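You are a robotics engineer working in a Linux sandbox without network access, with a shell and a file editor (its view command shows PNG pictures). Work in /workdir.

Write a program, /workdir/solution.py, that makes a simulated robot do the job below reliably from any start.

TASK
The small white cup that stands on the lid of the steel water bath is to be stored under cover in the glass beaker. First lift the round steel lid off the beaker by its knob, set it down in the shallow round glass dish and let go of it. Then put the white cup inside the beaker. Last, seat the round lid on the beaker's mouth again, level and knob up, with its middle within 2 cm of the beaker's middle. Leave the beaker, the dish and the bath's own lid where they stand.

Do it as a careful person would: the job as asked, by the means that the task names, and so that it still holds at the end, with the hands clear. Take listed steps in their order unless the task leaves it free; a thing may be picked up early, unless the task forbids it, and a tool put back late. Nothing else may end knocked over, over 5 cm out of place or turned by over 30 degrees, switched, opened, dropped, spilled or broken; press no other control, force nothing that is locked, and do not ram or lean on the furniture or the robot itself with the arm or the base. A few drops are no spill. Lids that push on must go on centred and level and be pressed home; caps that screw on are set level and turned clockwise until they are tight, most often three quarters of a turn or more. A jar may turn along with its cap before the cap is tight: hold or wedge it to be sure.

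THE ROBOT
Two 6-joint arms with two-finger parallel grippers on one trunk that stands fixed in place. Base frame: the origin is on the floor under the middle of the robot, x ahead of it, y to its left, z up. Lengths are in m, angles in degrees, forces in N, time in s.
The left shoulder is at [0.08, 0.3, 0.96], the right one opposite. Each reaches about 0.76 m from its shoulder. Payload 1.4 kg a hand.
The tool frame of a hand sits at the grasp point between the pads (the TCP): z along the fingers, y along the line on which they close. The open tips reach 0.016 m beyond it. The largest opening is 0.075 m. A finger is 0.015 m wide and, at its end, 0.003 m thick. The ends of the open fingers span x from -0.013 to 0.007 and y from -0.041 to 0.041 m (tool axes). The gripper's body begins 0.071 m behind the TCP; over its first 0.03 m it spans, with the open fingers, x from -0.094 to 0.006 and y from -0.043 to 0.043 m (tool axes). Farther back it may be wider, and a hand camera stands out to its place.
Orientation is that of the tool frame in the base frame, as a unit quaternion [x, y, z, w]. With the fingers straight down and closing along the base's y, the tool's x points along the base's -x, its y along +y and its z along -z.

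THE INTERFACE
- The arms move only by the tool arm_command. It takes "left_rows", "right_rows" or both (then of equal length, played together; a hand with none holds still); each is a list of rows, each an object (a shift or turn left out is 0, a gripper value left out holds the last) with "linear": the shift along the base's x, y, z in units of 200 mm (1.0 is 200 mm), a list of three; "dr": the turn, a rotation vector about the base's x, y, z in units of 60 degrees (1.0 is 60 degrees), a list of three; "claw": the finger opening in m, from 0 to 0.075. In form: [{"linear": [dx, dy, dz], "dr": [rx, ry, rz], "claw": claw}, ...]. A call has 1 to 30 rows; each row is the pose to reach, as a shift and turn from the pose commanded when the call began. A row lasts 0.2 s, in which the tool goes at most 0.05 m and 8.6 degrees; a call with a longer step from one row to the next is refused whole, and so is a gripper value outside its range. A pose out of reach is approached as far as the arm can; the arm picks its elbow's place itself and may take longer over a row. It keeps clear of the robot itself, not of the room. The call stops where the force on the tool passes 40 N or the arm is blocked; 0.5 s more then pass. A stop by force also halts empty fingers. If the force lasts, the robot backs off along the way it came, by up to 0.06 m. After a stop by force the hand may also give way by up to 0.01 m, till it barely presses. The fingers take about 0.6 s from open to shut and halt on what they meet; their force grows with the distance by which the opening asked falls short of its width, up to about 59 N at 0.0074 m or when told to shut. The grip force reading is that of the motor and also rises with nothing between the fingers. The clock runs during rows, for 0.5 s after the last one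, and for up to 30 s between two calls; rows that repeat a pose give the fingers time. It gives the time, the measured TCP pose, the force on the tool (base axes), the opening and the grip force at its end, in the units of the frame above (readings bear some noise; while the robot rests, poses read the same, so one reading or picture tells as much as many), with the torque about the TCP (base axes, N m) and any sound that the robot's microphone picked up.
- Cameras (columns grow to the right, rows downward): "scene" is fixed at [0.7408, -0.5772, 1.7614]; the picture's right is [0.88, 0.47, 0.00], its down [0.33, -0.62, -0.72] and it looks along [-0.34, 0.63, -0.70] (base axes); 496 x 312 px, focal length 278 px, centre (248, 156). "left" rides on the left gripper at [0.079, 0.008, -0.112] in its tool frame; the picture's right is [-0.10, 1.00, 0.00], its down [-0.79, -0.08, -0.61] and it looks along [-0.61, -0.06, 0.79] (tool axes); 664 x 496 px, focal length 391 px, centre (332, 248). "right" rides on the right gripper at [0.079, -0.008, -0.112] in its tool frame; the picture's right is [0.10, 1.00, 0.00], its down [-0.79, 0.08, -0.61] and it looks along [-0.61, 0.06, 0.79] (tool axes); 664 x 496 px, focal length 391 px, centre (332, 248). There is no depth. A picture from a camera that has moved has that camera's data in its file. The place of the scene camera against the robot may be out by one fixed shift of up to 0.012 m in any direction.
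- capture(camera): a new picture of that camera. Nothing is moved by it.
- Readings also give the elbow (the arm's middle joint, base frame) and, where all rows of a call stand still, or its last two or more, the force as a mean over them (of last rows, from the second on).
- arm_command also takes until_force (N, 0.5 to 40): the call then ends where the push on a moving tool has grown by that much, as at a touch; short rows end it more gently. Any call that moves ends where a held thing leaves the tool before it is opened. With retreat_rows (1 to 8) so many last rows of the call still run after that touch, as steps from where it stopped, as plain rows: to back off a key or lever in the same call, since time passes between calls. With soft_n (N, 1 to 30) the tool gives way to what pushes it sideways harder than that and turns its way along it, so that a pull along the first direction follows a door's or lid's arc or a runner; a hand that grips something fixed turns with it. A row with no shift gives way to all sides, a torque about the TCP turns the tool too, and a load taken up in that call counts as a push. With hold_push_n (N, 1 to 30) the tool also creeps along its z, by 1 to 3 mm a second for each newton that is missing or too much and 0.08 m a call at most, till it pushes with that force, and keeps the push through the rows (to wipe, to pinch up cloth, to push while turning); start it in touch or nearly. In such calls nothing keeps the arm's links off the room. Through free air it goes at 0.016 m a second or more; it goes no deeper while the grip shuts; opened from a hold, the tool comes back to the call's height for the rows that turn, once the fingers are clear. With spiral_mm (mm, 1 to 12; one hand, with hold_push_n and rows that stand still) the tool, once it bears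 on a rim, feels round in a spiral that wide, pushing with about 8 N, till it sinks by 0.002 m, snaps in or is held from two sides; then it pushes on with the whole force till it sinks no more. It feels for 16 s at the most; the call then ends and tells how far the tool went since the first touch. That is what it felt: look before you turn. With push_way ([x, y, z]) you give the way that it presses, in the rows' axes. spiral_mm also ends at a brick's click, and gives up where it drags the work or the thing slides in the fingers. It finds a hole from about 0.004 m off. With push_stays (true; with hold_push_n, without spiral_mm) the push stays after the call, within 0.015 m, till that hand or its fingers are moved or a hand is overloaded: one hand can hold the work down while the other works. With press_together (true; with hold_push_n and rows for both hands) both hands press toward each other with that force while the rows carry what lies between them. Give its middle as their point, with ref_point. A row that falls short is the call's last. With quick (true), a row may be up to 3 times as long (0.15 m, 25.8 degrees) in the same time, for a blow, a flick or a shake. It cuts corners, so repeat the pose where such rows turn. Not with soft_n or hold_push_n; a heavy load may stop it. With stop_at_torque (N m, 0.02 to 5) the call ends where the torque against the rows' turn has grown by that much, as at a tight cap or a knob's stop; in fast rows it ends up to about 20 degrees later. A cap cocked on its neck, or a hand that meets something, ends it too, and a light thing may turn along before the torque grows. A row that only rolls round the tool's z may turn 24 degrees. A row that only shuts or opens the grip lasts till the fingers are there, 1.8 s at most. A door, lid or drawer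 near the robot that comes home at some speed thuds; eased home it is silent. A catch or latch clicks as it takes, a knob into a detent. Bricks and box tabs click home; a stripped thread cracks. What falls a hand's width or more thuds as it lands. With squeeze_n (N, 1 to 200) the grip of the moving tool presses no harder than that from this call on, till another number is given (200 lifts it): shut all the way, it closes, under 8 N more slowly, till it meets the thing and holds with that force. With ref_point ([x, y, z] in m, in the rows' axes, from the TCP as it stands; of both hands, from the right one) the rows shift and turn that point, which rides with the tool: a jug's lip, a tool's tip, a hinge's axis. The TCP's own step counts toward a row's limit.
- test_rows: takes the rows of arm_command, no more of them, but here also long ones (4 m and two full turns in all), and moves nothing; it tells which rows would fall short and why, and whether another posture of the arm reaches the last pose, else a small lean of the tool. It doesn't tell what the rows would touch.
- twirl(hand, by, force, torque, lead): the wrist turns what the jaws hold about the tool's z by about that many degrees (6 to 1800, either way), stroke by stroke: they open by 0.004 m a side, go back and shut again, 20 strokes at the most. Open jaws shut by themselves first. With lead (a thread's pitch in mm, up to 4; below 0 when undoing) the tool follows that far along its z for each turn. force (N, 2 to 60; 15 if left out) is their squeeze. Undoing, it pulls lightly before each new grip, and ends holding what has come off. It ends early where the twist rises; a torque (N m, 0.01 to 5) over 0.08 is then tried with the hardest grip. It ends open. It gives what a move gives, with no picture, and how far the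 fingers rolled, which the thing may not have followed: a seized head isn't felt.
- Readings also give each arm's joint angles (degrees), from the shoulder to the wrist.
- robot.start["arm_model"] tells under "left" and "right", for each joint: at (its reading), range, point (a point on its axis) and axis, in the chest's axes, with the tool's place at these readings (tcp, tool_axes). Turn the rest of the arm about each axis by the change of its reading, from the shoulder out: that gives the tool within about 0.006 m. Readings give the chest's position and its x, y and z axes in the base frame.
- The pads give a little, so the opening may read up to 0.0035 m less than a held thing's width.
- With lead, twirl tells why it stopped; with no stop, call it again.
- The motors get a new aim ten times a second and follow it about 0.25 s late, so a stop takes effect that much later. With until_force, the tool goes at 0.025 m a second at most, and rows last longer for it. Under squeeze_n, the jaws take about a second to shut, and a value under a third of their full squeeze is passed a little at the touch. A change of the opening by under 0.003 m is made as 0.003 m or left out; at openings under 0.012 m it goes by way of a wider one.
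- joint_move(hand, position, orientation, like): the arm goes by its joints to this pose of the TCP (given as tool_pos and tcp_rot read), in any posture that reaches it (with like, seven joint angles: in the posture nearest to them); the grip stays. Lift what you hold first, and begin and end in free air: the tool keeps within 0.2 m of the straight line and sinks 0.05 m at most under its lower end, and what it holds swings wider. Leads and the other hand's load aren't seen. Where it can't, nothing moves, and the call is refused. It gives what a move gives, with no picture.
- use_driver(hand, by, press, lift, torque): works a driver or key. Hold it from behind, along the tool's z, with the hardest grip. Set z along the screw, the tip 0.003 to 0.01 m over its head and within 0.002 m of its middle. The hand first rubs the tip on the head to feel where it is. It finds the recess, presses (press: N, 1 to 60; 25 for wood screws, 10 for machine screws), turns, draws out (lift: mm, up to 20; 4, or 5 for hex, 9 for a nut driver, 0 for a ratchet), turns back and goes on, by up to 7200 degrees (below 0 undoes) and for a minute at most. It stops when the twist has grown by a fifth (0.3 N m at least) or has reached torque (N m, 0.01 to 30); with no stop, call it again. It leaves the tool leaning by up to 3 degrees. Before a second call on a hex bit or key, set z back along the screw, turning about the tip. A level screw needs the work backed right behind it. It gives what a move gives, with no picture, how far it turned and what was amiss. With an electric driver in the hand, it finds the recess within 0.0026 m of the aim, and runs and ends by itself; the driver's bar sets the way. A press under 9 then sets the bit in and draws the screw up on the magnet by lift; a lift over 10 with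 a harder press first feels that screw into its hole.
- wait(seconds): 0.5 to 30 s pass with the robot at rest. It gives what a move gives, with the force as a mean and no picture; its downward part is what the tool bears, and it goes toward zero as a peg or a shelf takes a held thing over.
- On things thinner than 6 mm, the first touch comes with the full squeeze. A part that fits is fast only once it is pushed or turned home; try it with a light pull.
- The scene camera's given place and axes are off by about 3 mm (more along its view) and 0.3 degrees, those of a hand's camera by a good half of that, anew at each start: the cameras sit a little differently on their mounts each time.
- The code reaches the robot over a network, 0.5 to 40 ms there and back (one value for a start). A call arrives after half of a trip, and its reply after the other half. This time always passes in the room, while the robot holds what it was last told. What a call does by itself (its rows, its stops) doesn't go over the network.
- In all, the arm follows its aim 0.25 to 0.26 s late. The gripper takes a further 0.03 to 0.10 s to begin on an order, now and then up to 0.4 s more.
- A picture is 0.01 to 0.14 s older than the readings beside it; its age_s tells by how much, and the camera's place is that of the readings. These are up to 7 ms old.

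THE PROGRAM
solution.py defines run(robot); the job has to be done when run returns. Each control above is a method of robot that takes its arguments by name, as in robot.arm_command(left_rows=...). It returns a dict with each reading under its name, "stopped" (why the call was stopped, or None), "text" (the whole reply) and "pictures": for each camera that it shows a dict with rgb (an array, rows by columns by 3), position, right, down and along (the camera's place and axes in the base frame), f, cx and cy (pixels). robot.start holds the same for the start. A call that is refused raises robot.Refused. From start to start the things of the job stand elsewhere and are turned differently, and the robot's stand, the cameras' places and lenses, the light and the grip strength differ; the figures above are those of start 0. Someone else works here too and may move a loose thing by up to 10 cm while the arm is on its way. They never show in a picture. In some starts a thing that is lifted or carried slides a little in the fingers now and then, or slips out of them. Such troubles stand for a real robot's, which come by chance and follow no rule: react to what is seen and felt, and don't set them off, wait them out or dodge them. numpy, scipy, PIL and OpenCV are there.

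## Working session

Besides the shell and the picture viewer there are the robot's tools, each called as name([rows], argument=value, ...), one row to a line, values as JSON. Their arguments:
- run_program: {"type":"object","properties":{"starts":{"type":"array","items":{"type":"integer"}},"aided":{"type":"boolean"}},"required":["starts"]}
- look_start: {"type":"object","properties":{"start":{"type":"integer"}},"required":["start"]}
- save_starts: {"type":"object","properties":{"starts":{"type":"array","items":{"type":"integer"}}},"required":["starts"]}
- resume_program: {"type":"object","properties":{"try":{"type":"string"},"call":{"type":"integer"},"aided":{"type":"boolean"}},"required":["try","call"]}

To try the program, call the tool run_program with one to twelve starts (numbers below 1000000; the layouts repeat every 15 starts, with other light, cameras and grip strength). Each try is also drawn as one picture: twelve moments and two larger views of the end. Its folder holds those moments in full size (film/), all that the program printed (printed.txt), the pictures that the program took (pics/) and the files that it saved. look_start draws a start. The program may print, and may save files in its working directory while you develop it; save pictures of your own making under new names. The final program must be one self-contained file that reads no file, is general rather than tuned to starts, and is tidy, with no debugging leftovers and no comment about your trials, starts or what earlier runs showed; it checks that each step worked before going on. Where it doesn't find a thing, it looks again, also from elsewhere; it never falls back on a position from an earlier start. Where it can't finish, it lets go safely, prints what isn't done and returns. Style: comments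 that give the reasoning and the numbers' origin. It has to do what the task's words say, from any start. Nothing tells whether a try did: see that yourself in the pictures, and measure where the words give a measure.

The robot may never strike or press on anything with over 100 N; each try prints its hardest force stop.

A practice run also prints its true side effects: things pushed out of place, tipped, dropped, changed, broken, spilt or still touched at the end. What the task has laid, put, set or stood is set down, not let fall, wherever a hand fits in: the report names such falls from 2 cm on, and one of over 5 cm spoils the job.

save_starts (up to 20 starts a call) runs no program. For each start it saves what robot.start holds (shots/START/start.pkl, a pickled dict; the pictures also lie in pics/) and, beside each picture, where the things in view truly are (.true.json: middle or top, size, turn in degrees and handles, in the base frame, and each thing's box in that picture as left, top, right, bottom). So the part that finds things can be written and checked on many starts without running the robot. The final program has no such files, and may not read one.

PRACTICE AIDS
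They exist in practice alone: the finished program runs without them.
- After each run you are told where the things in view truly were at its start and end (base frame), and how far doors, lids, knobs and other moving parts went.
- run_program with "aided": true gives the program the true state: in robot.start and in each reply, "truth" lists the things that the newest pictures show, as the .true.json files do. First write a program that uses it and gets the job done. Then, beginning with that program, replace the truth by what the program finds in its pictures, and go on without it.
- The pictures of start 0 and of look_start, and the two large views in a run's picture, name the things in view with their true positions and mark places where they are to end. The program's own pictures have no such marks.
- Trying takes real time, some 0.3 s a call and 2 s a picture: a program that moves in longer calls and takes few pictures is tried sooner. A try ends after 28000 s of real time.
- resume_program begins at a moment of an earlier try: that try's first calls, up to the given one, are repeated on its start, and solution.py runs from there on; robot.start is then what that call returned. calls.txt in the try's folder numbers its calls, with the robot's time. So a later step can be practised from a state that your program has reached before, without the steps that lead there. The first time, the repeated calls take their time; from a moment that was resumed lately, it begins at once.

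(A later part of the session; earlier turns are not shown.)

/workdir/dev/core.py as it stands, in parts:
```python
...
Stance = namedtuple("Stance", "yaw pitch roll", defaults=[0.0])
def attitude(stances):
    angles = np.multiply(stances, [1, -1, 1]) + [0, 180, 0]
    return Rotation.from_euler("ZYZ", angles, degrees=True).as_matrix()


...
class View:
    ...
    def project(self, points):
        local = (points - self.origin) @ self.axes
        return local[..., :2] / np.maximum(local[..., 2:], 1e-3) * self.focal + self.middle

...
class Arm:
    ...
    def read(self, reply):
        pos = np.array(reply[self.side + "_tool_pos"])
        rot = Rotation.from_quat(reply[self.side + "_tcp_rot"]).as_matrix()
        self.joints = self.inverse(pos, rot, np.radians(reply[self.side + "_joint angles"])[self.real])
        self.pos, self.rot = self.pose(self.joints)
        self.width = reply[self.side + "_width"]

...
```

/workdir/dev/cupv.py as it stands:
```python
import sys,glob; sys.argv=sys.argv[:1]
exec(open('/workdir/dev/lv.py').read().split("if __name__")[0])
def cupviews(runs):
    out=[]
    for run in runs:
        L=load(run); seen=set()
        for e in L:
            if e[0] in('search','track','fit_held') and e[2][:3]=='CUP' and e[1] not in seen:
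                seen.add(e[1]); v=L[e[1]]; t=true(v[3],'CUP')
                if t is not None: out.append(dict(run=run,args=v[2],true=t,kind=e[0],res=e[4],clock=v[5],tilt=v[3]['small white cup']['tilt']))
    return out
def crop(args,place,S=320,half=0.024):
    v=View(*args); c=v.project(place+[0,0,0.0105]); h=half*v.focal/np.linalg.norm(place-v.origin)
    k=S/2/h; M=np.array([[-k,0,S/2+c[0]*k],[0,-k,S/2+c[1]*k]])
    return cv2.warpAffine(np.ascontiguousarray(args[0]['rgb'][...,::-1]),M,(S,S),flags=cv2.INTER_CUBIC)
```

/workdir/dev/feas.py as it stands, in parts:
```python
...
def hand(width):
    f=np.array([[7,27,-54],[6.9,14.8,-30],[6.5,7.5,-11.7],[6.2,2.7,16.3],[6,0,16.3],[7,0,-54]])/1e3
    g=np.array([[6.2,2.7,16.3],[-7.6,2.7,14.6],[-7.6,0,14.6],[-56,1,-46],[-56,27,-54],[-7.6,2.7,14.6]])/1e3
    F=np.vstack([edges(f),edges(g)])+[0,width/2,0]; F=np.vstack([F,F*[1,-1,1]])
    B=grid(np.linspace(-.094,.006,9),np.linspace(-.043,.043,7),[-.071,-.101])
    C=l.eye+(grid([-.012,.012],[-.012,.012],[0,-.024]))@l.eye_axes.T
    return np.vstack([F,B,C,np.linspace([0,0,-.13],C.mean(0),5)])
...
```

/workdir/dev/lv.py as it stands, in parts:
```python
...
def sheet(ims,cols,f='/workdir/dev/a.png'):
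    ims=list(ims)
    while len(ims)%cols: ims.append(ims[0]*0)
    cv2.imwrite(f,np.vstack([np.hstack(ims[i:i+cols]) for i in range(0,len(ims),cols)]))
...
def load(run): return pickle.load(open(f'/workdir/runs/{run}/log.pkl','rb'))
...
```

run_program(starts=[45,46,47,48,49,50,51,52,53,54,55,56], aided=true)

```text
start 45: the program ran to its end; ended at 13 s after 6 calls; force stops 0; side effects: none; picture: runs/014_start45/film.png
truly, at the start (base frame, m): plug middle [0.593, -0.172, 1.008], turned -115.0 degrees; petri dish middle [0.447, -0.264, 0.907], turned 127.0 degrees; small white cup middle [0.619, 0.335, 1.198], turned -90.0 degrees; lab beaker middle [0.594, -0.17, 0.947], turned -115.0 degrees; air pump middle [0.483, 0.504, 0.949], turned -15.0 degrees; air pump knob middle [0.468, 0.503, 1.004], turned to 0.0 degrees (shut 0.0, open 270.0); outer rig lead middle [0.384, 0.697, 0.781]
truly, at the end (base frame, m): plug middle [0.593, -0.172, 1.008], turned -115.0 degrees; petri dish middle [0.447, -0.264, 0.907], turned 127.0 degrees; small white cup middle [0.64, 0.259, 1.198], turned -85.0 degrees; lab beaker middle [0.594, -0.17, 0.947], turned -115.0 degrees; rotameter valve middle [0.61, 0.403, 1.288], turned to 0.0 degrees (shut 0.0, open 270.0); steel bath lid middle [0.615, 0.16, 1.207], turned -90.0 degrees; air pump knob middle [0.468, 0.503, 1.004], turned to 0.0 degrees (shut 0.0, open 270.0); centre boss thumb screw middle [0.702, 0.488, 1.226], turned to -0.0 degrees (shut 0.0, open 180.0); upper boss thumb screw middle [0.702, 0.488, 1.369], turned to -0.0 degrees (shut 0.0, open 180.0); upper boss wing screw middle [0.723, 0.485, 1.401], turned to 0.0 degrees (shut 0.0, open 180.0); lower boss thumb screw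 middle [0.702, 0.488, 1.114], turned to -0.0 degrees (shut 0.0, open 180.0); lower boss wing screw middle [0.723, 0.485, 1.151], turned to 0.0 degrees (shut 0.0, open 180.0); centre boss wing screw middle [0.744, 0.503, 1.263], turned to 0.0 degrees (shut 0.0, open 180.0); air pump middle [0.483, 0.504, 0.949], turned -15.0 degrees; beige supply hose middle [0.75, 0.487, 1.125]; warming bath switch middle [0.802, 0.154, 1.231], turned to 10.0 degrees (shut -10.0, open 10.0)
truly, parts that move: air pump knob turns from 0 (shut) to 270 (open) degrees: 0 at the start, 0 to 0 on the way, 0 at the end; rotameter valve turns from 0 (shut) to 270 (open) degrees: 0 at the start, 0 to 0 on the way, 0 at the end; centre boss thumb screw turns from 0 (shut) to 180 (open) degrees: -0 at the start, -0 to -0 on the way, -0 at the end; upper boss thumb screw turns from 0 (shut) to 180 (open) degrees: -0 at the start, -0 to -0 on the way, -0 at the end; upper boss wing screw turns from 0 (shut) to 180 (open) degrees: 0 at the start, 0 to 0 on the way, 0 at the end; lower boss wing screw turns from 0 (shut) to 180 (open) degrees: 0 at the start, 0 to 0 on the way, 0 at the end; centre boss wing screw turns from 0 (shut) to 180 (open) degrees: 0 at the start, 0 to 0 on the way, 0 at the end; lower boss thumb screw turns from 0 (shut) to 180 (open) degrees: -0 at the start, -0 to -0 on the way, -0 at the end

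start 46: the program ran to its end; ended at 13 s after 6 calls; force stops 0; side effects: none; picture: runs/014_start46/film.png
truly, at the start (base frame, m): plug middle [0.464, -0.189, 1.008], turned -140.0 degrees; petri dish middle [0.474, -0.405, 0.907], turned 120.0 degrees; small white cup middle [0.619, 0.335, 1.198], turned -90.0 degrees; lab beaker middle [0.465, -0.188, 0.947], turned -139.0 degrees; air pump middle [0.483, 0.504, 0.949], turned -15.0 degrees; air pump knob middle [0.468, 0.503, 1.004], turned to 0.0 degrees (shut 0.0, open 270.0); outer rig lead middle [0.384, 0.697, 0.781]; inner rig lead middle [0.387, 0.722, 0.779]
truly, at the end (base frame, m): plug middle [0.464, -0.189, 1.008], turned -140.0 degrees; petri dish middle [0.474, -0.405, 0.907], turned 120.0 degrees; small white cup middle [0.619, 0.335, 1.198], turned -90.0 degrees; lab beaker middle [0.465, -0.188, 0.947], turned -139.0 degrees; rotameter valve middle [0.61, 0.403, 1.288], turned to 0.0 degrees (shut 0.0, open 270.0); steel bath lid middle [0.615, 0.16, 1.207], turned -90.0 degrees; air pump knob middle [0.468, 0.503, 1.004], turned to 0.0 degrees (shut 0.0, open 270.0); air pump middle [0.483, 0.504, 0.949], turned -15.0 degrees; beige supply hose middle [0.75, 0.487, 1.125]; warming bath return hose middle [0.723, 0.03, 1.283]
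truly, parts that move: air pump knob turns from 0 (shut) to 270 (open) degrees: 0 at the start, 0 to 0 on the way, 0 at the end; rotameter valve turns from 0 (shut) to 270 (open) degrees: 0 at the start, 0 to 0 on the way, 0 at the end

start 47: the program ran to its end; ended at 13 s after 6 calls; force stops 0; side effects: none; picture: runs/014_start47/film.png
truly, at the start (base frame, m): plug middle [0.514, -0.16, 1.008], turned -122.0 degrees; petri dish middle [0.534, -0.368, 0.907], turned 72.0 degrees; small white cup middle [0.619, 0.335, 1.198], turned -90.0 degrees; lab beaker middle [0.515, -0.158, 0.947], turned -122.0 degrees; air pump middle [0.483, 0.504, 0.949], turned -15.0 degrees; air pump knob middle [0.468, 0.503, 1.004], turned to 0.0 degrees (shut 0.0, open 270.0); outer rig lead middle [0.384, 0.697, 0.781]; inner rig lead middle [0.387, 0.722, 0.779]
truly, at the end (base frame, m): plug middle [0.514, -0.16, 1.008], turned -122.0 degrees; petri dish middle [0.534, -0.368, 0.907], turned 72.0 degrees; small white cup middle [0.619, 0.335, 1.198], turned -90.0 degrees; lab beaker middle [0.515, -0.158, 0.947], turned -122.0 degrees; rotameter valve middle [0.61, 0.403, 1.288], turned to 0.0 degrees (shut 0.0, open 270.0); steel bath lid middle [0.615, 0.16, 1.207], turned -90.0 degrees; air pump knob middle [0.468, 0.503, 1.004], turned to 0.0 degrees (shut 0.0, open 270.0); air pump middle [0.483, 0.504, 0.949], turned -15.0 degrees; beige supply hose middle [0.75, 0.487, 1.125]; beige feed hose middle [0.598, 0.706, 1.414]; warming bath return hose middle [0.723, 0.03, 1.283]
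truly, parts that move: air pump knob turns from 0 (shut) to 270 (open) degrees: 0 at the start, 0 to 0 on the way, 0 at the end; rotameter valve turns from 0 (shut) to 270 (open) degrees: 0 at the start, 0 to 0 on the way, 0 at the end

start 48: the program ran to its end; ended at 13 s after 6 calls; force stops 0; side effects: none; picture: runs/014_start48/film.png
truly, at the start (base frame, m): plug middle [0.554, -0.229, 1.008], turned 95.0 degrees; petri dish middle [0.56, -0.372, 0.907], turned 5.0 degrees; small white cup middle [0.619, 0.335, 1.198], turned -90.0 degrees; lab beaker middle [0.554, -0.231, 0.947], turned 95.0 degrees; air pump middle [0.483, 0.504, 0.949], turned -15.0 degrees; air pump knob middle [0.468, 0.503, 1.004], turned to 0.0 degrees (shut 0.0, open 270.0)
truly, at the end (base frame, m): plug middle [0.554, -0.229, 1.008], turned 95.0 degrees; petri dish middle [0.56, -0.372, 0.907], turned 5.0 degrees; small white cup middle [0.619, 0.335, 1.198], turned -90.0 degrees; lab beaker middle [0.554, -0.231, 0.947], turned 95.0 degrees; rotameter valve middle [0.61, 0.403, 1.288], turned to 0.0 degrees (shut 0.0, open 270.0); steel bath lid middle [0.615, 0.16, 1.207], turned -90.0 degrees; centre boss thumb screw middle [0.702, 0.488, 1.226], turned to -0.0 degrees (shut 0.0, open 180.0); upper boss thumb screw middle [0.702, 0.488, 1.369], turned to -0.0 degrees (shut 0.0, open 180.0); air pump knob middle [0.468, 0.503, 1.004], turned to 0.0 degrees (shut 0.0, open 270.0); upper boss wing screw middle [0.723, 0.485, 1.401], turned to 0.0 degrees (shut 0.0, open 180.0); lower boss wing screw middle [0.723, 0.485, 1.151], turned to 0.0 degrees (shut 0.0, open 180.0); lower boss thumb screw middle [0.702, 0.488, 1.114], turned to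 -0.0 degrees (shut 0.0, open 180.0); centre boss wing screw middle [0.744, 0.503, 1.263], turned to 0.0 degrees (shut 0.0, open 180.0); air pump middle [0.483, 0.504, 0.949], turned -15.0 degrees; beige supply hose middle [0.75, 0.487, 1.125]; warming bath switch middle [0.802, 0.154, 1.231], turned to 10.0 degrees (shut -10.0, open 10.0)
truly, parts that move: air pump knob turns from 0 (shut) to 270 (open) degrees: 0 at the start, 0 to 0 on the way, 0 at the end; rotameter valve turns from 0 (shut) to 270 (open) degrees: 0 at the start, 0 to 0 on the way, 0 at the end; centre boss thumb screw turns from 0 (shut) to 180 (open) degrees: -0 at the start, -0 to -0 on the way, -0 at the end; upper boss thumb screw turns from 0 (shut) to 180 (open) degrees: -0 at the start, -0 to -0 on the way, -0 at the end; upper boss wing screw turns from 0 (shut) to 180 (open) degrees: 0 at the start, 0 to 0 on the way, 0 at the end; centre boss wing screw turns from 0 (shut) to 180 (open) degrees: 0 at the start, 0 to 0 on the way, 0 at the end; lower boss wing screw turns from 0 (shut) to 180 (open) degrees: 0 at the start, 0 to 0 on the way, 0 at the end; lower boss thumb screw turns from 0 (shut) to 180 (open) degrees: -0 at the start, -0 to -0 on the way, -0 at the end

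start 49: the program ran to its end; ended at 11 s after 6 calls; force stops 0; side effects: none; picture: runs/014_start49/film.png
truly, at the start (base frame, m): plug middle [0.516, -0.089, 1.008], turned 9.0 degrees; petri dish middle [0.373, -0.208, 0.907], turned -36.0 degrees; small white cup middle [0.569, 0.385, 1.198], turned -90.0 degrees; lab beaker middle [0.514, -0.089, 0.947], turned 9.0 degrees; steel bath lid middle [0.565, 0.21, 1.207], turned -90.0 degrees; air pump middle [0.433, 0.554, 0.949], turned -15.0 degrees; rotameter valve middle [0.56, 0.453, 1.288], turned to 0.0 degrees (shut 0.0, open 270.0)
truly, at the end (base frame, m): plug middle [0.516, -0.089, 1.008], turned 9.0 degrees; petri dish middle [0.373, -0.208, 0.907], turned -36.0 degrees; small white cup middle [0.568, 0.385, 1.198], turned -90.0 degrees; lab beaker middle [0.514, -0.089, 0.947], turned 9.0 degrees; rotameter valve middle [0.56, 0.453, 1.288], turned to 0.0 degrees (shut 0.0, open 270.0); steel bath lid middle [0.564, 0.21, 1.207], turned -90.0 degrees; air pump middle [0.433, 0.554, 0.949], turned -15.0 degrees; beige supply hose middle [0.7, 0.537, 1.125]; beige feed hose middle [0.548, 0.756, 1.414]; warming bath return hose middle [0.673, 0.08, 1.283]
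truly, parts that move: rotameter valve turns from 0 (shut) to 270 (open) degrees: 0 at the start, 0 to 0 on the way, 0 at the end

start 50: the program ran to its end; ended at 12 s after 6 calls; force stops 0; side effects: none; picture: runs/014_start50/film.png
truly, at the start (base frame, m): plug middle [0.527, -0.103, 1.008], turned 127.0 degrees; petri dish middle [0.392, -0.236, 0.907], turned 23.0 degrees; small white cup middle [0.569, 0.435, 1.198], turned -90.0 degrees; lab beaker middle [0.528, -0.104, 0.947], turned 127.0 degrees; steel bath lid middle [0.565, 0.26, 1.207], turned -90.0 degrees; rotameter valve middle [0.56, 0.503, 1.288], turned to 0.0 degrees (shut 0.0, open 270.0)
truly, at the end (base frame, m): plug middle [0.527, -0.103, 1.008], turned 127.0 degrees; petri dish middle [0.392, -0.236, 0.907], turned 23.0 degrees; small white cup middle [0.567, 0.434, 1.198], turned -90.0 degrees; lab beaker middle [0.528, -0.104, 0.947], turned 127.0 degrees; rotameter valve middle [0.56, 0.503, 1.288], turned to 0.0 degrees (shut 0.0, open 270.0); steel bath lid middle [0.563, 0.259, 1.207], turned -89.0 degrees; centre boss thumb screw middle [0.652, 0.588, 1.226], turned to -0.0 degrees (shut 0.0, open 180.0); lower boss thumb screw middle [0.652, 0.588, 1.114], turned to -0.0 degrees (shut 0.0, open 180.0); lower boss wing screw middle [0.673, 0.585, 1.151], turned to 0.0 degrees (shut 0.0, open 180.0); beige supply hose middle [0.7, 0.587, 1.125]; warming bath return hose middle [0.673, 0.13, 1.283]; warming bath switch middle [0.752, 0.254, 1.231], turned to 10.0 degrees (shut -10.0, open 10.0); beige feed hose middle [0.548, 0.806, 1.414]
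truly, parts that move: rotameter valve turns from 0 (shut) to 270 (open) degrees: 0 at the start, 0 to 0 on the way, 0 at the end; centre boss thumb screw turns from 0 (shut) to 180 (open) degrees: -0 at the start, -0 to -0 on the way, -0 at the end; lower boss wing screw turns from 0 (shut) to 180 (open) degrees: 0 at the start, 0 to 0 on the way, 0 at the end; lower boss thumb screw turns from 0 (shut) to 180 (open) degrees: -0 at the start, -0 to -0 on the way, -0 at the end; warming bath switch turns from -10 (shut) to 10 (open) degrees: 10 at the start, 10 to 10 on the way, 10 at the end; warming bath temperature knob turns from 0 (shut) to 270 (open) degrees: 98 at the start, 98 to 98 on the way, 98 at the end

start 51: the program ran to its end; ended at 13 s after 6 calls; force stops 0; side effects: none; picture: runs/014_start51/film.png
truly, at the start (base frame, m): plug middle [0.454, -0.244, 1.008], turned 62.0 degrees; petri dish middle [0.596, -0.353, 0.907], turned -56.0 degrees; small white cup middle [0.619, 0.335, 1.198], turned -90.0 degrees; lab beaker middle [0.453, -0.246, 0.947], turned 63.0 degrees; air pump middle [0.483, 0.504, 0.949], turned -15.0 degrees; outer rig lead middle [0.384, 0.697, 0.781]; inner rig lead middle [0.387, 0.722, 0.779]
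truly, at the end (base frame, m): plug middle [0.454, -0.244, 1.008], turned 62.0 degrees; petri dish middle [0.596, -0.353, 0.907], turned -56.0 degrees; small white cup middle [0.619, 0.335, 1.198], turned -90.0 degrees; lab beaker middle [0.453, -0.246, 0.947], turned 63.0 degrees; rotameter valve middle [0.61, 0.403, 1.288], turned to 0.0 degrees (shut 0.0, open 270.0); steel bath lid middle [0.615, 0.16, 1.207], turned -90.0 degrees; air pump middle [0.483, 0.504, 0.949], turned -15.0 degrees; beige supply hose middle [0.75, 0.487, 1.125]; beige feed hose middle [0.598, 0.706, 1.414]; warming bath return hose middle [0.723, 0.03, 1.283]
truly, parts that move: rotameter valve turns from 0 (shut) to 270 (open) degrees: 0 at the start, 0 to 0 on the way, 0 at the end

start 52: the program ran to its end; ended at 13 s after 6 calls; force stops 0; side effects: none; picture: runs/014_start52/film.png
truly, at the start (base frame, m): plug middle [0.513, -0.386, 1.008], turned 111.0 degrees; petri dish middle [0.467, -0.498, 0.907], turned -93.0 degrees; small white cup middle [0.619, 0.235, 1.198], turned -90.0 degrees; lab beaker middle [0.514, -0.388, 0.947], turned 111.0 degrees; air pump middle [0.483, 0.404, 0.949], turned -15.0 degrees; outer rig lead middle [0.384, 0.597, 0.781]; inner rig lead middle [0.387, 0.622, 0.779]; beige pump hose middle [0.661, 0.537, 0.913]
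truly, at the end (base frame, m): plug middle [0.513, -0.386, 1.008], turned 111.0 degrees; petri dish middle [0.467, -0.498, 0.907], turned -93.0 degrees; small white cup middle [0.623, 0.235, 1.198], turned -91.0 degrees; lab beaker middle [0.514, -0.388, 0.947], turned 111.0 degrees; rotameter valve middle [0.61, 0.303, 1.288], turned to 0.0 degrees (shut 0.0, open 270.0); steel bath lid middle [0.617, 0.06, 1.207], turned -91.0 degrees; air pump knob middle [0.468, 0.403, 1.004], turned to 0.0 degrees (shut 0.0, open 270.0); air pump middle [0.483, 0.404, 0.949], turned -15.0 degrees; beige supply hose middle [0.75, 0.387, 1.125]; beige feed hose middle [0.598, 0.606, 1.414]; warming bath return hose middle [0.723, -0.07, 1.283]
truly, parts that move: rotameter valve turns from 0 (shut) to 270 (open) degrees: 0 at the start, 0 to 0 on the way, 0 at the end; air pump knob turns from 0 (shut) to 270 (open) degrees: 0 at the start, 0 to 0 on the way, 0 at the end

start 53: the program ran to its end; ended at 13 s after 6 calls; force stops 0; side effects: none; picture: runs/014_start53/film.png
truly, at the start (base frame, m): plug middle [0.519, -0.132, 1.008], turned -120.0 degrees; petri dish middle [0.579, -0.313, 0.907], turned -53.0 degrees; small white cup middle [0.619, 0.335, 1.198], turned -90.0 degrees; lab beaker middle [0.52, -0.13, 0.947], turned -120.0 degrees; air pump middle [0.483, 0.504, 0.949], turned -15.0 degrees; outer rig lead middle [0.384, 0.697, 0.781]
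truly, at the end (base frame, m): plug middle [0.519, -0.132, 1.008], turned -120.0 degrees; petri dish middle [0.579, -0.313, 0.907], turned -53.0 degrees; small white cup middle [0.614, 0.257, 1.198], turned -87.0 degrees; lab beaker middle [0.52, -0.13, 0.947], turned -120.0 degrees; rotameter valve middle [0.61, 0.403, 1.288], turned to 0.0 degrees (shut 0.0, open 270.0); steel bath lid middle [0.615, 0.16, 1.207], turned -90.0 degrees; centre boss thumb screw middle [0.702, 0.488, 1.226], turned to -0.0 degrees (shut 0.0, open 180.0); lower boss wing screw middle [0.723, 0.485, 1.151], turned to 0.0 degrees (shut 0.0, open 180.0); lower boss thumb screw middle [0.702, 0.488, 1.114], turned to -0.0 degrees (shut 0.0, open 180.0); air pump middle [0.483, 0.504, 0.949], turned -15.0 degrees; beige supply hose middle [0.75, 0.487, 1.125]; beige feed hose middle [0.598, 0.706, 1.414]; warming bath return hose middle [0.723, 0.03, 1.283]; warming bath switch middle [0.802, 0.154, 1.231], turned to 10.0 degrees (shut -10.0, open 10.0)
truly, parts that move: rotameter valve turns from 0 (shut) to 270 (open) degrees: 0 at the start, 0 to 0 on the way, 0 at the end; centre boss thumb screw turns from 0 (shut) to 180 (open) degrees: -0 at the start, -0 to -0 on the way, -0 at the end; lower boss wing screw turns from 0 (shut) to 180 (open) degrees: 0 at the start, 0 to 0 on the way, 0 at the end; lower boss thumb screw turns from 0 (shut) to 180 (open) degrees: -0 at the start, -0 to -0 on the way, -0 at the end; warming bath switch turns from -10 (shut) to 10 (open) degrees: 10 at the start, 10 to 10 on the way, 10 at the end; warming bath temperature knob turns from 0 (shut) to 270 (open) degrees: 98 at the start, 98 to 98 on the way, 98 at the end

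start 54: the program ran to its end; ended at 12 s after 6 calls; force stops 0; side effects: none; picture: runs/014_start54/film.png
truly, at the start (base frame, m): plug middle [0.504, -0.114, 1.008], turned 4.0 degrees; petri dish middle [0.384, -0.216, 0.907], turned -41.0 degrees; small white cup middle [0.569, 0.385, 1.198], turned -90.0 degrees; lab beaker middle [0.502, -0.114, 0.947], turned 4.0 degrees; steel bath lid middle [0.565, 0.21, 1.207], turned -90.0 degrees; air pump middle [0.433, 0.554, 0.949], turned -15.0 degrees; rotameter valve middle [0.56, 0.453, 1.288], turned to 0.0 degrees (shut 0.0, open 270.0)
truly, at the end (base frame, m): plug middle [0.504, -0.114, 1.008], turned 4.0 degrees; petri dish middle [0.384, -0.216, 0.907], turned -41.0 degrees; small white cup middle [0.512, 0.369, 1.198], turned -82.0 degrees; lab beaker middle [0.502, -0.114, 0.947], turned 4.0 degrees; rotameter valve middle [0.56, 0.453, 1.288], turned to 0.0 degrees (shut 0.0, open 270.0); steel bath lid middle [0.565, 0.21, 1.207], turned -90.0 degrees; centre boss thumb screw middle [0.652, 0.538, 1.226], turned to -0.0 degrees (shut 0.0, open 180.0); lower boss wing screw middle [0.673, 0.535, 1.151], turned to 0.0 degrees (shut 0.0, open 180.0); lower boss thumb screw middle [0.652, 0.538, 1.114], turned to -0.0 degrees (shut 0.0, open 180.0); air pump middle [0.433, 0.554, 0.949], turned -15.0 degrees; beige supply hose middle [0.7, 0.537, 1.125]; beige feed hose middle [0.548, 0.756, 1.414]; warming bath return hose middle [0.673, 0.08, 1.283]; warming bath switch middle [0.752, 0.204, 1.231], turned to 10.0 degrees (shut -10.0, open 10.0)
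truly, parts that move: rotameter valve turns from 0 (shut) to 270 (open) degrees: 0 at the start, 0 to 0 on the way, 0 at the end; centre boss thumb screw turns from 0 (shut) to 180 (open) degrees: -0 at the start, -0 to -0 on the way, -0 at the end; lower boss wing screw turns from 0 (shut) to 180 (open) degrees: 0 at the start, 0 to 0 on the way, 0 at the end; lower boss thumb screw turns from 0 (shut) to 180 (open) degrees: -0 at the start, -0 to -0 on the way, -0 at the end; warming bath switch turns from -10 (shut) to 10 (open) degrees: 10 at the start, 10 to 10 on the way, 10 at the end; warming bath temperature knob turns from 0 (shut) to 270 (open) degrees: 98 at the start, 98 to 98 on the way, 98 at the end

start 55: the program ran to its end; ended at 13 s after 6 calls; force stops 0; side effects: none; picture: runs/014_start55/film.png
truly, at the start (base frame, m): plug middle [0.466, -0.143, 1.008], turned -177.0 degrees; petri dish middle [0.511, -0.297, 0.907], turned -151.0 degrees; small white cup middle [0.619, 0.335, 1.198], turned -90.0 degrees; lab beaker middle [0.468, -0.143, 0.947], turned -177.0 degrees; air pump middle [0.483, 0.504, 0.949], turned -15.0 degrees; air pump knob middle [0.468, 0.503, 1.004], turned to 0.0 degrees (shut 0.0, open 270.0); outer rig lead middle [0.384, 0.697, 0.781]
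truly, at the end (base frame, m): small white cup middle [0.619, 0.335, 1.198], turned -90.0 degrees; lab beaker middle [0.468, -0.143, 0.947], turned -177.0 degrees; rotameter valve middle [0.61, 0.403, 1.288], turned to 0.0 degrees (shut 0.0, open 270.0); steel bath lid middle [0.615, 0.16, 1.207], turned -90.0 degrees; upper boss thumb screw middle [0.702, 0.488, 1.369], turned to -0.0 degrees (shut 0.0, open 180.0); centre boss thumb screw middle [0.702, 0.488, 1.226], turned to -0.0 degrees (shut 0.0, open 180.0); air pump knob middle [0.468, 0.503, 1.004], turned to 0.0 degrees (shut 0.0, open 270.0); upper boss wing screw middle [0.723, 0.485, 1.401], turned to 0.0 degrees (shut 0.0, open 180.0); centre boss wing screw middle [0.744, 0.503, 1.263], turned to 0.0 degrees (shut 0.0, open 180.0); lower boss wing screw middle [0.723, 0.485, 1.151], turned to 0.0 degrees (shut 0.0, open 180.0); lower boss thumb screw middle [0.702, 0.488, 1.114], turned to -0.0 degrees (shut 0.0, open 180.0); air pump middle [0.483, 0.504, 0.949], turned -15.0 degrees; beige supply hose middle [0.75, 0.487, 1.125]; beige feed hose middle [0.598, 0.706, 1.414]; warming bath return hose middle [0.723, 0.03, 1.283]; warming bath switch middle [0.802, 0.154, 1.231], turned to 10.0 degrees (shut -10.0, open 10.0)
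truly, parts that move: air pump knob turns from 0 (shut) to 270 (open) degrees: 0 at the start, 0 to 0 on the way, 0 at the end; rotameter valve turns from 0 (shut) to 270 (open) degrees: 0 at the start, 0 to 0 on the way, 0 at the end; upper boss thumb screw turns from 0 (shut) to 180 (open) degrees: -0 at the start, -0 to -0 on the way, -0 at the end; centre boss thumb screw turns from 0 (shut) to 180 (open) degrees: -0 at the start, -0 to -0 on the way, -0 at the end; upper boss wing screw turns from 0 (shut) to 180 (open) degrees: 0 at the start, 0 to 0 on the way, 0 at the end; centre boss wing screw turns from 0 (shut) to 180 (open) degrees: 0 at the start, 0 to 0 on the way, 0 at the end; lower boss wing screw turns from 0 (shut) to 180 (open) degrees: 0 at the start, 0 to 0 on the way, 0 at the end; lower boss thumb screw turns from 0 (shut) to 180 (open) degrees: -0 at the start, -0 to -0 on the way, -0 at the end

start 56: the program ran to its end; ended at 11 s after 6 calls; force stops 0; side effects: none; picture: runs/014_start56/film.png
truly, at the start (base frame, m): plug middle [0.419, -0.167, 1.008], turned 99.0 degrees; petri dish middle [0.433, -0.401, 0.907], turned 38.0 degrees; small white cup middle [0.569, 0.285, 1.198], turned -90.0 degrees; lab beaker middle [0.419, -0.169, 0.947], turned 99.0 degrees; air pump middle [0.433, 0.454, 0.949], turned -15.0 degrees; steel bath lid middle [0.565, 0.11, 1.207], turned -90.0 degrees; rotameter valve middle [0.56, 0.353, 1.288], turned to 0.0 degrees (shut 0.0, open 270.0); lower boss thumb screw middle [0.652, 0.438, 1.114], turned to -0.0 degrees (shut 0.0, open 180.0); lower boss wing screw middle [0.673, 0.435, 1.151], turned to 0.0 degrees (shut 0.0, open 180.0)
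truly, at the end (base frame, m): plug middle [0.419, -0.167, 1.008], turned 99.0 degrees; petri dish middle [0.433, -0.401, 0.907], turned 38.0 degrees; small white cup middle [0.569, 0.285, 1.198], turned -90.0 degrees; lab beaker middle [0.419, -0.169, 0.947], turned 99.0 degrees; rotameter valve middle [0.56, 0.353, 1.288], turned to 0.0 degrees (shut 0.0, open 270.0); steel bath lid middle [0.565, 0.11, 1.207], turned -90.0 degrees; lower boss thumb screw middle [0.652, 0.438, 1.114], turned to -0.0 degrees (shut 0.0, open 180.0); lower boss wing screw middle [0.673, 0.435, 1.151], turned to 0.0 degrees (shut 0.0, open 180.0); air pump middle [0.433, 0.454, 0.949], turned -15.0 degrees; beige supply hose middle [0.7, 0.437, 1.125]; warming bath switch middle [0.752, 0.104, 1.231], turned to 10.0 degrees (shut -10.0, open 10.0); beige feed hose middle [0.548, 0.656, 1.414]; warming bath return hose middle [0.673, -0.02, 1.283]
truly, parts that move: rotameter valve turns from 0 (shut) to 270 (open) degrees: 0 at the start, 0 to 0 on the way, 0 at the end; lower boss thumb screw turns from 0 (shut) to 180 (open) degrees: -0 at the start, -0 to -0 on the way, -0 at the end; lower boss wing screw turns from 0 (shut) to 180 (open) degrees: 0 at the start, 0 to 0 on the way, 0 at the end; warming bath switch turns from -10 (shut) to 10 (open) degrees: 10 at the start, 10 to 10 on the way, 10 at the end; warming bath temperature knob turns from 0 (shut) to 270 (open) degrees: 98 at the start, 98 to 98 on the way, 98 at the end
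```

```bash
cd /workdir && cat > dev/hv2.py <<'E'
exec(open('/workdir/dev/cupv.py').read())
O=pickle.load(open('runs/012_start2/hand.pkl','rb')); ims=[]
for i in (0,2):
    a,pos,rot,eye,ax,w=O[i]
    v=View(*a); im=np.ascontiguousarray(a[0]['rgb'][...,::-1]); im=(255*(im/255.)**0.6).astype(np.uint8)
    im=np.ascontiguousarray(im[::-1,::-1]); k=2; im=cv2.resize(im,None,fx=k,fy=k,interpolation=cv2.INTER_CUBIC)
    def L(p,c): cv2.polylines(im,[((np.array([663,495])-v.project(p)+[-2.2,0]+.5)*k*16).astype(np.int32)],False,c,1,cv2.LINE_AA,4)
    W=pos+rot@[-.044,0,-.166]; t=np.linspace(0,6.3,40); c=np.c_[np.cos(t),np.sin(t),0*t]; R0=attitude(Stance(15,85,0))
    for h in (.035,.075): L(W+(c[:,[2,0,1]]*.029+[-h,0,0])@R0.T,(0,0,255))
    for z in (-.09,-.13): L(pos+(c*.029+[-.044,0,z])@rot.T,(0,255,0))
    L(np.array([W,W+R0@[-.08,0,0]]),(0,255,255))
    def boxl(lo,hi):
        x0,y0,z0=lo;x1,y1,z1=hi
        return np.array([[x0,y0,z0],[x1,y0,z0],[x1,y1,z0],[x0,y1,z0],[x0,y0,z0],[x0,y0,z1],[x1,y0,z1],[x1,y0,z0],[x1,y0,z1],[x1,y1,z1],[x1,y1,z0],[x1,y1,z1],[x0,y1,z1],[x0,y1,z0],[x0,y1,z1],[x0,y0,z1]])
    if i==2: L(pos+boxl([-.088,-.02,-.068],[.002,.02,-.058])@rot.T,(255,255,0))
    ims.append(im[260:900,640:])
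sheet(ims,2)
E
python dev/hv2.py
```

```text
(no output)
```

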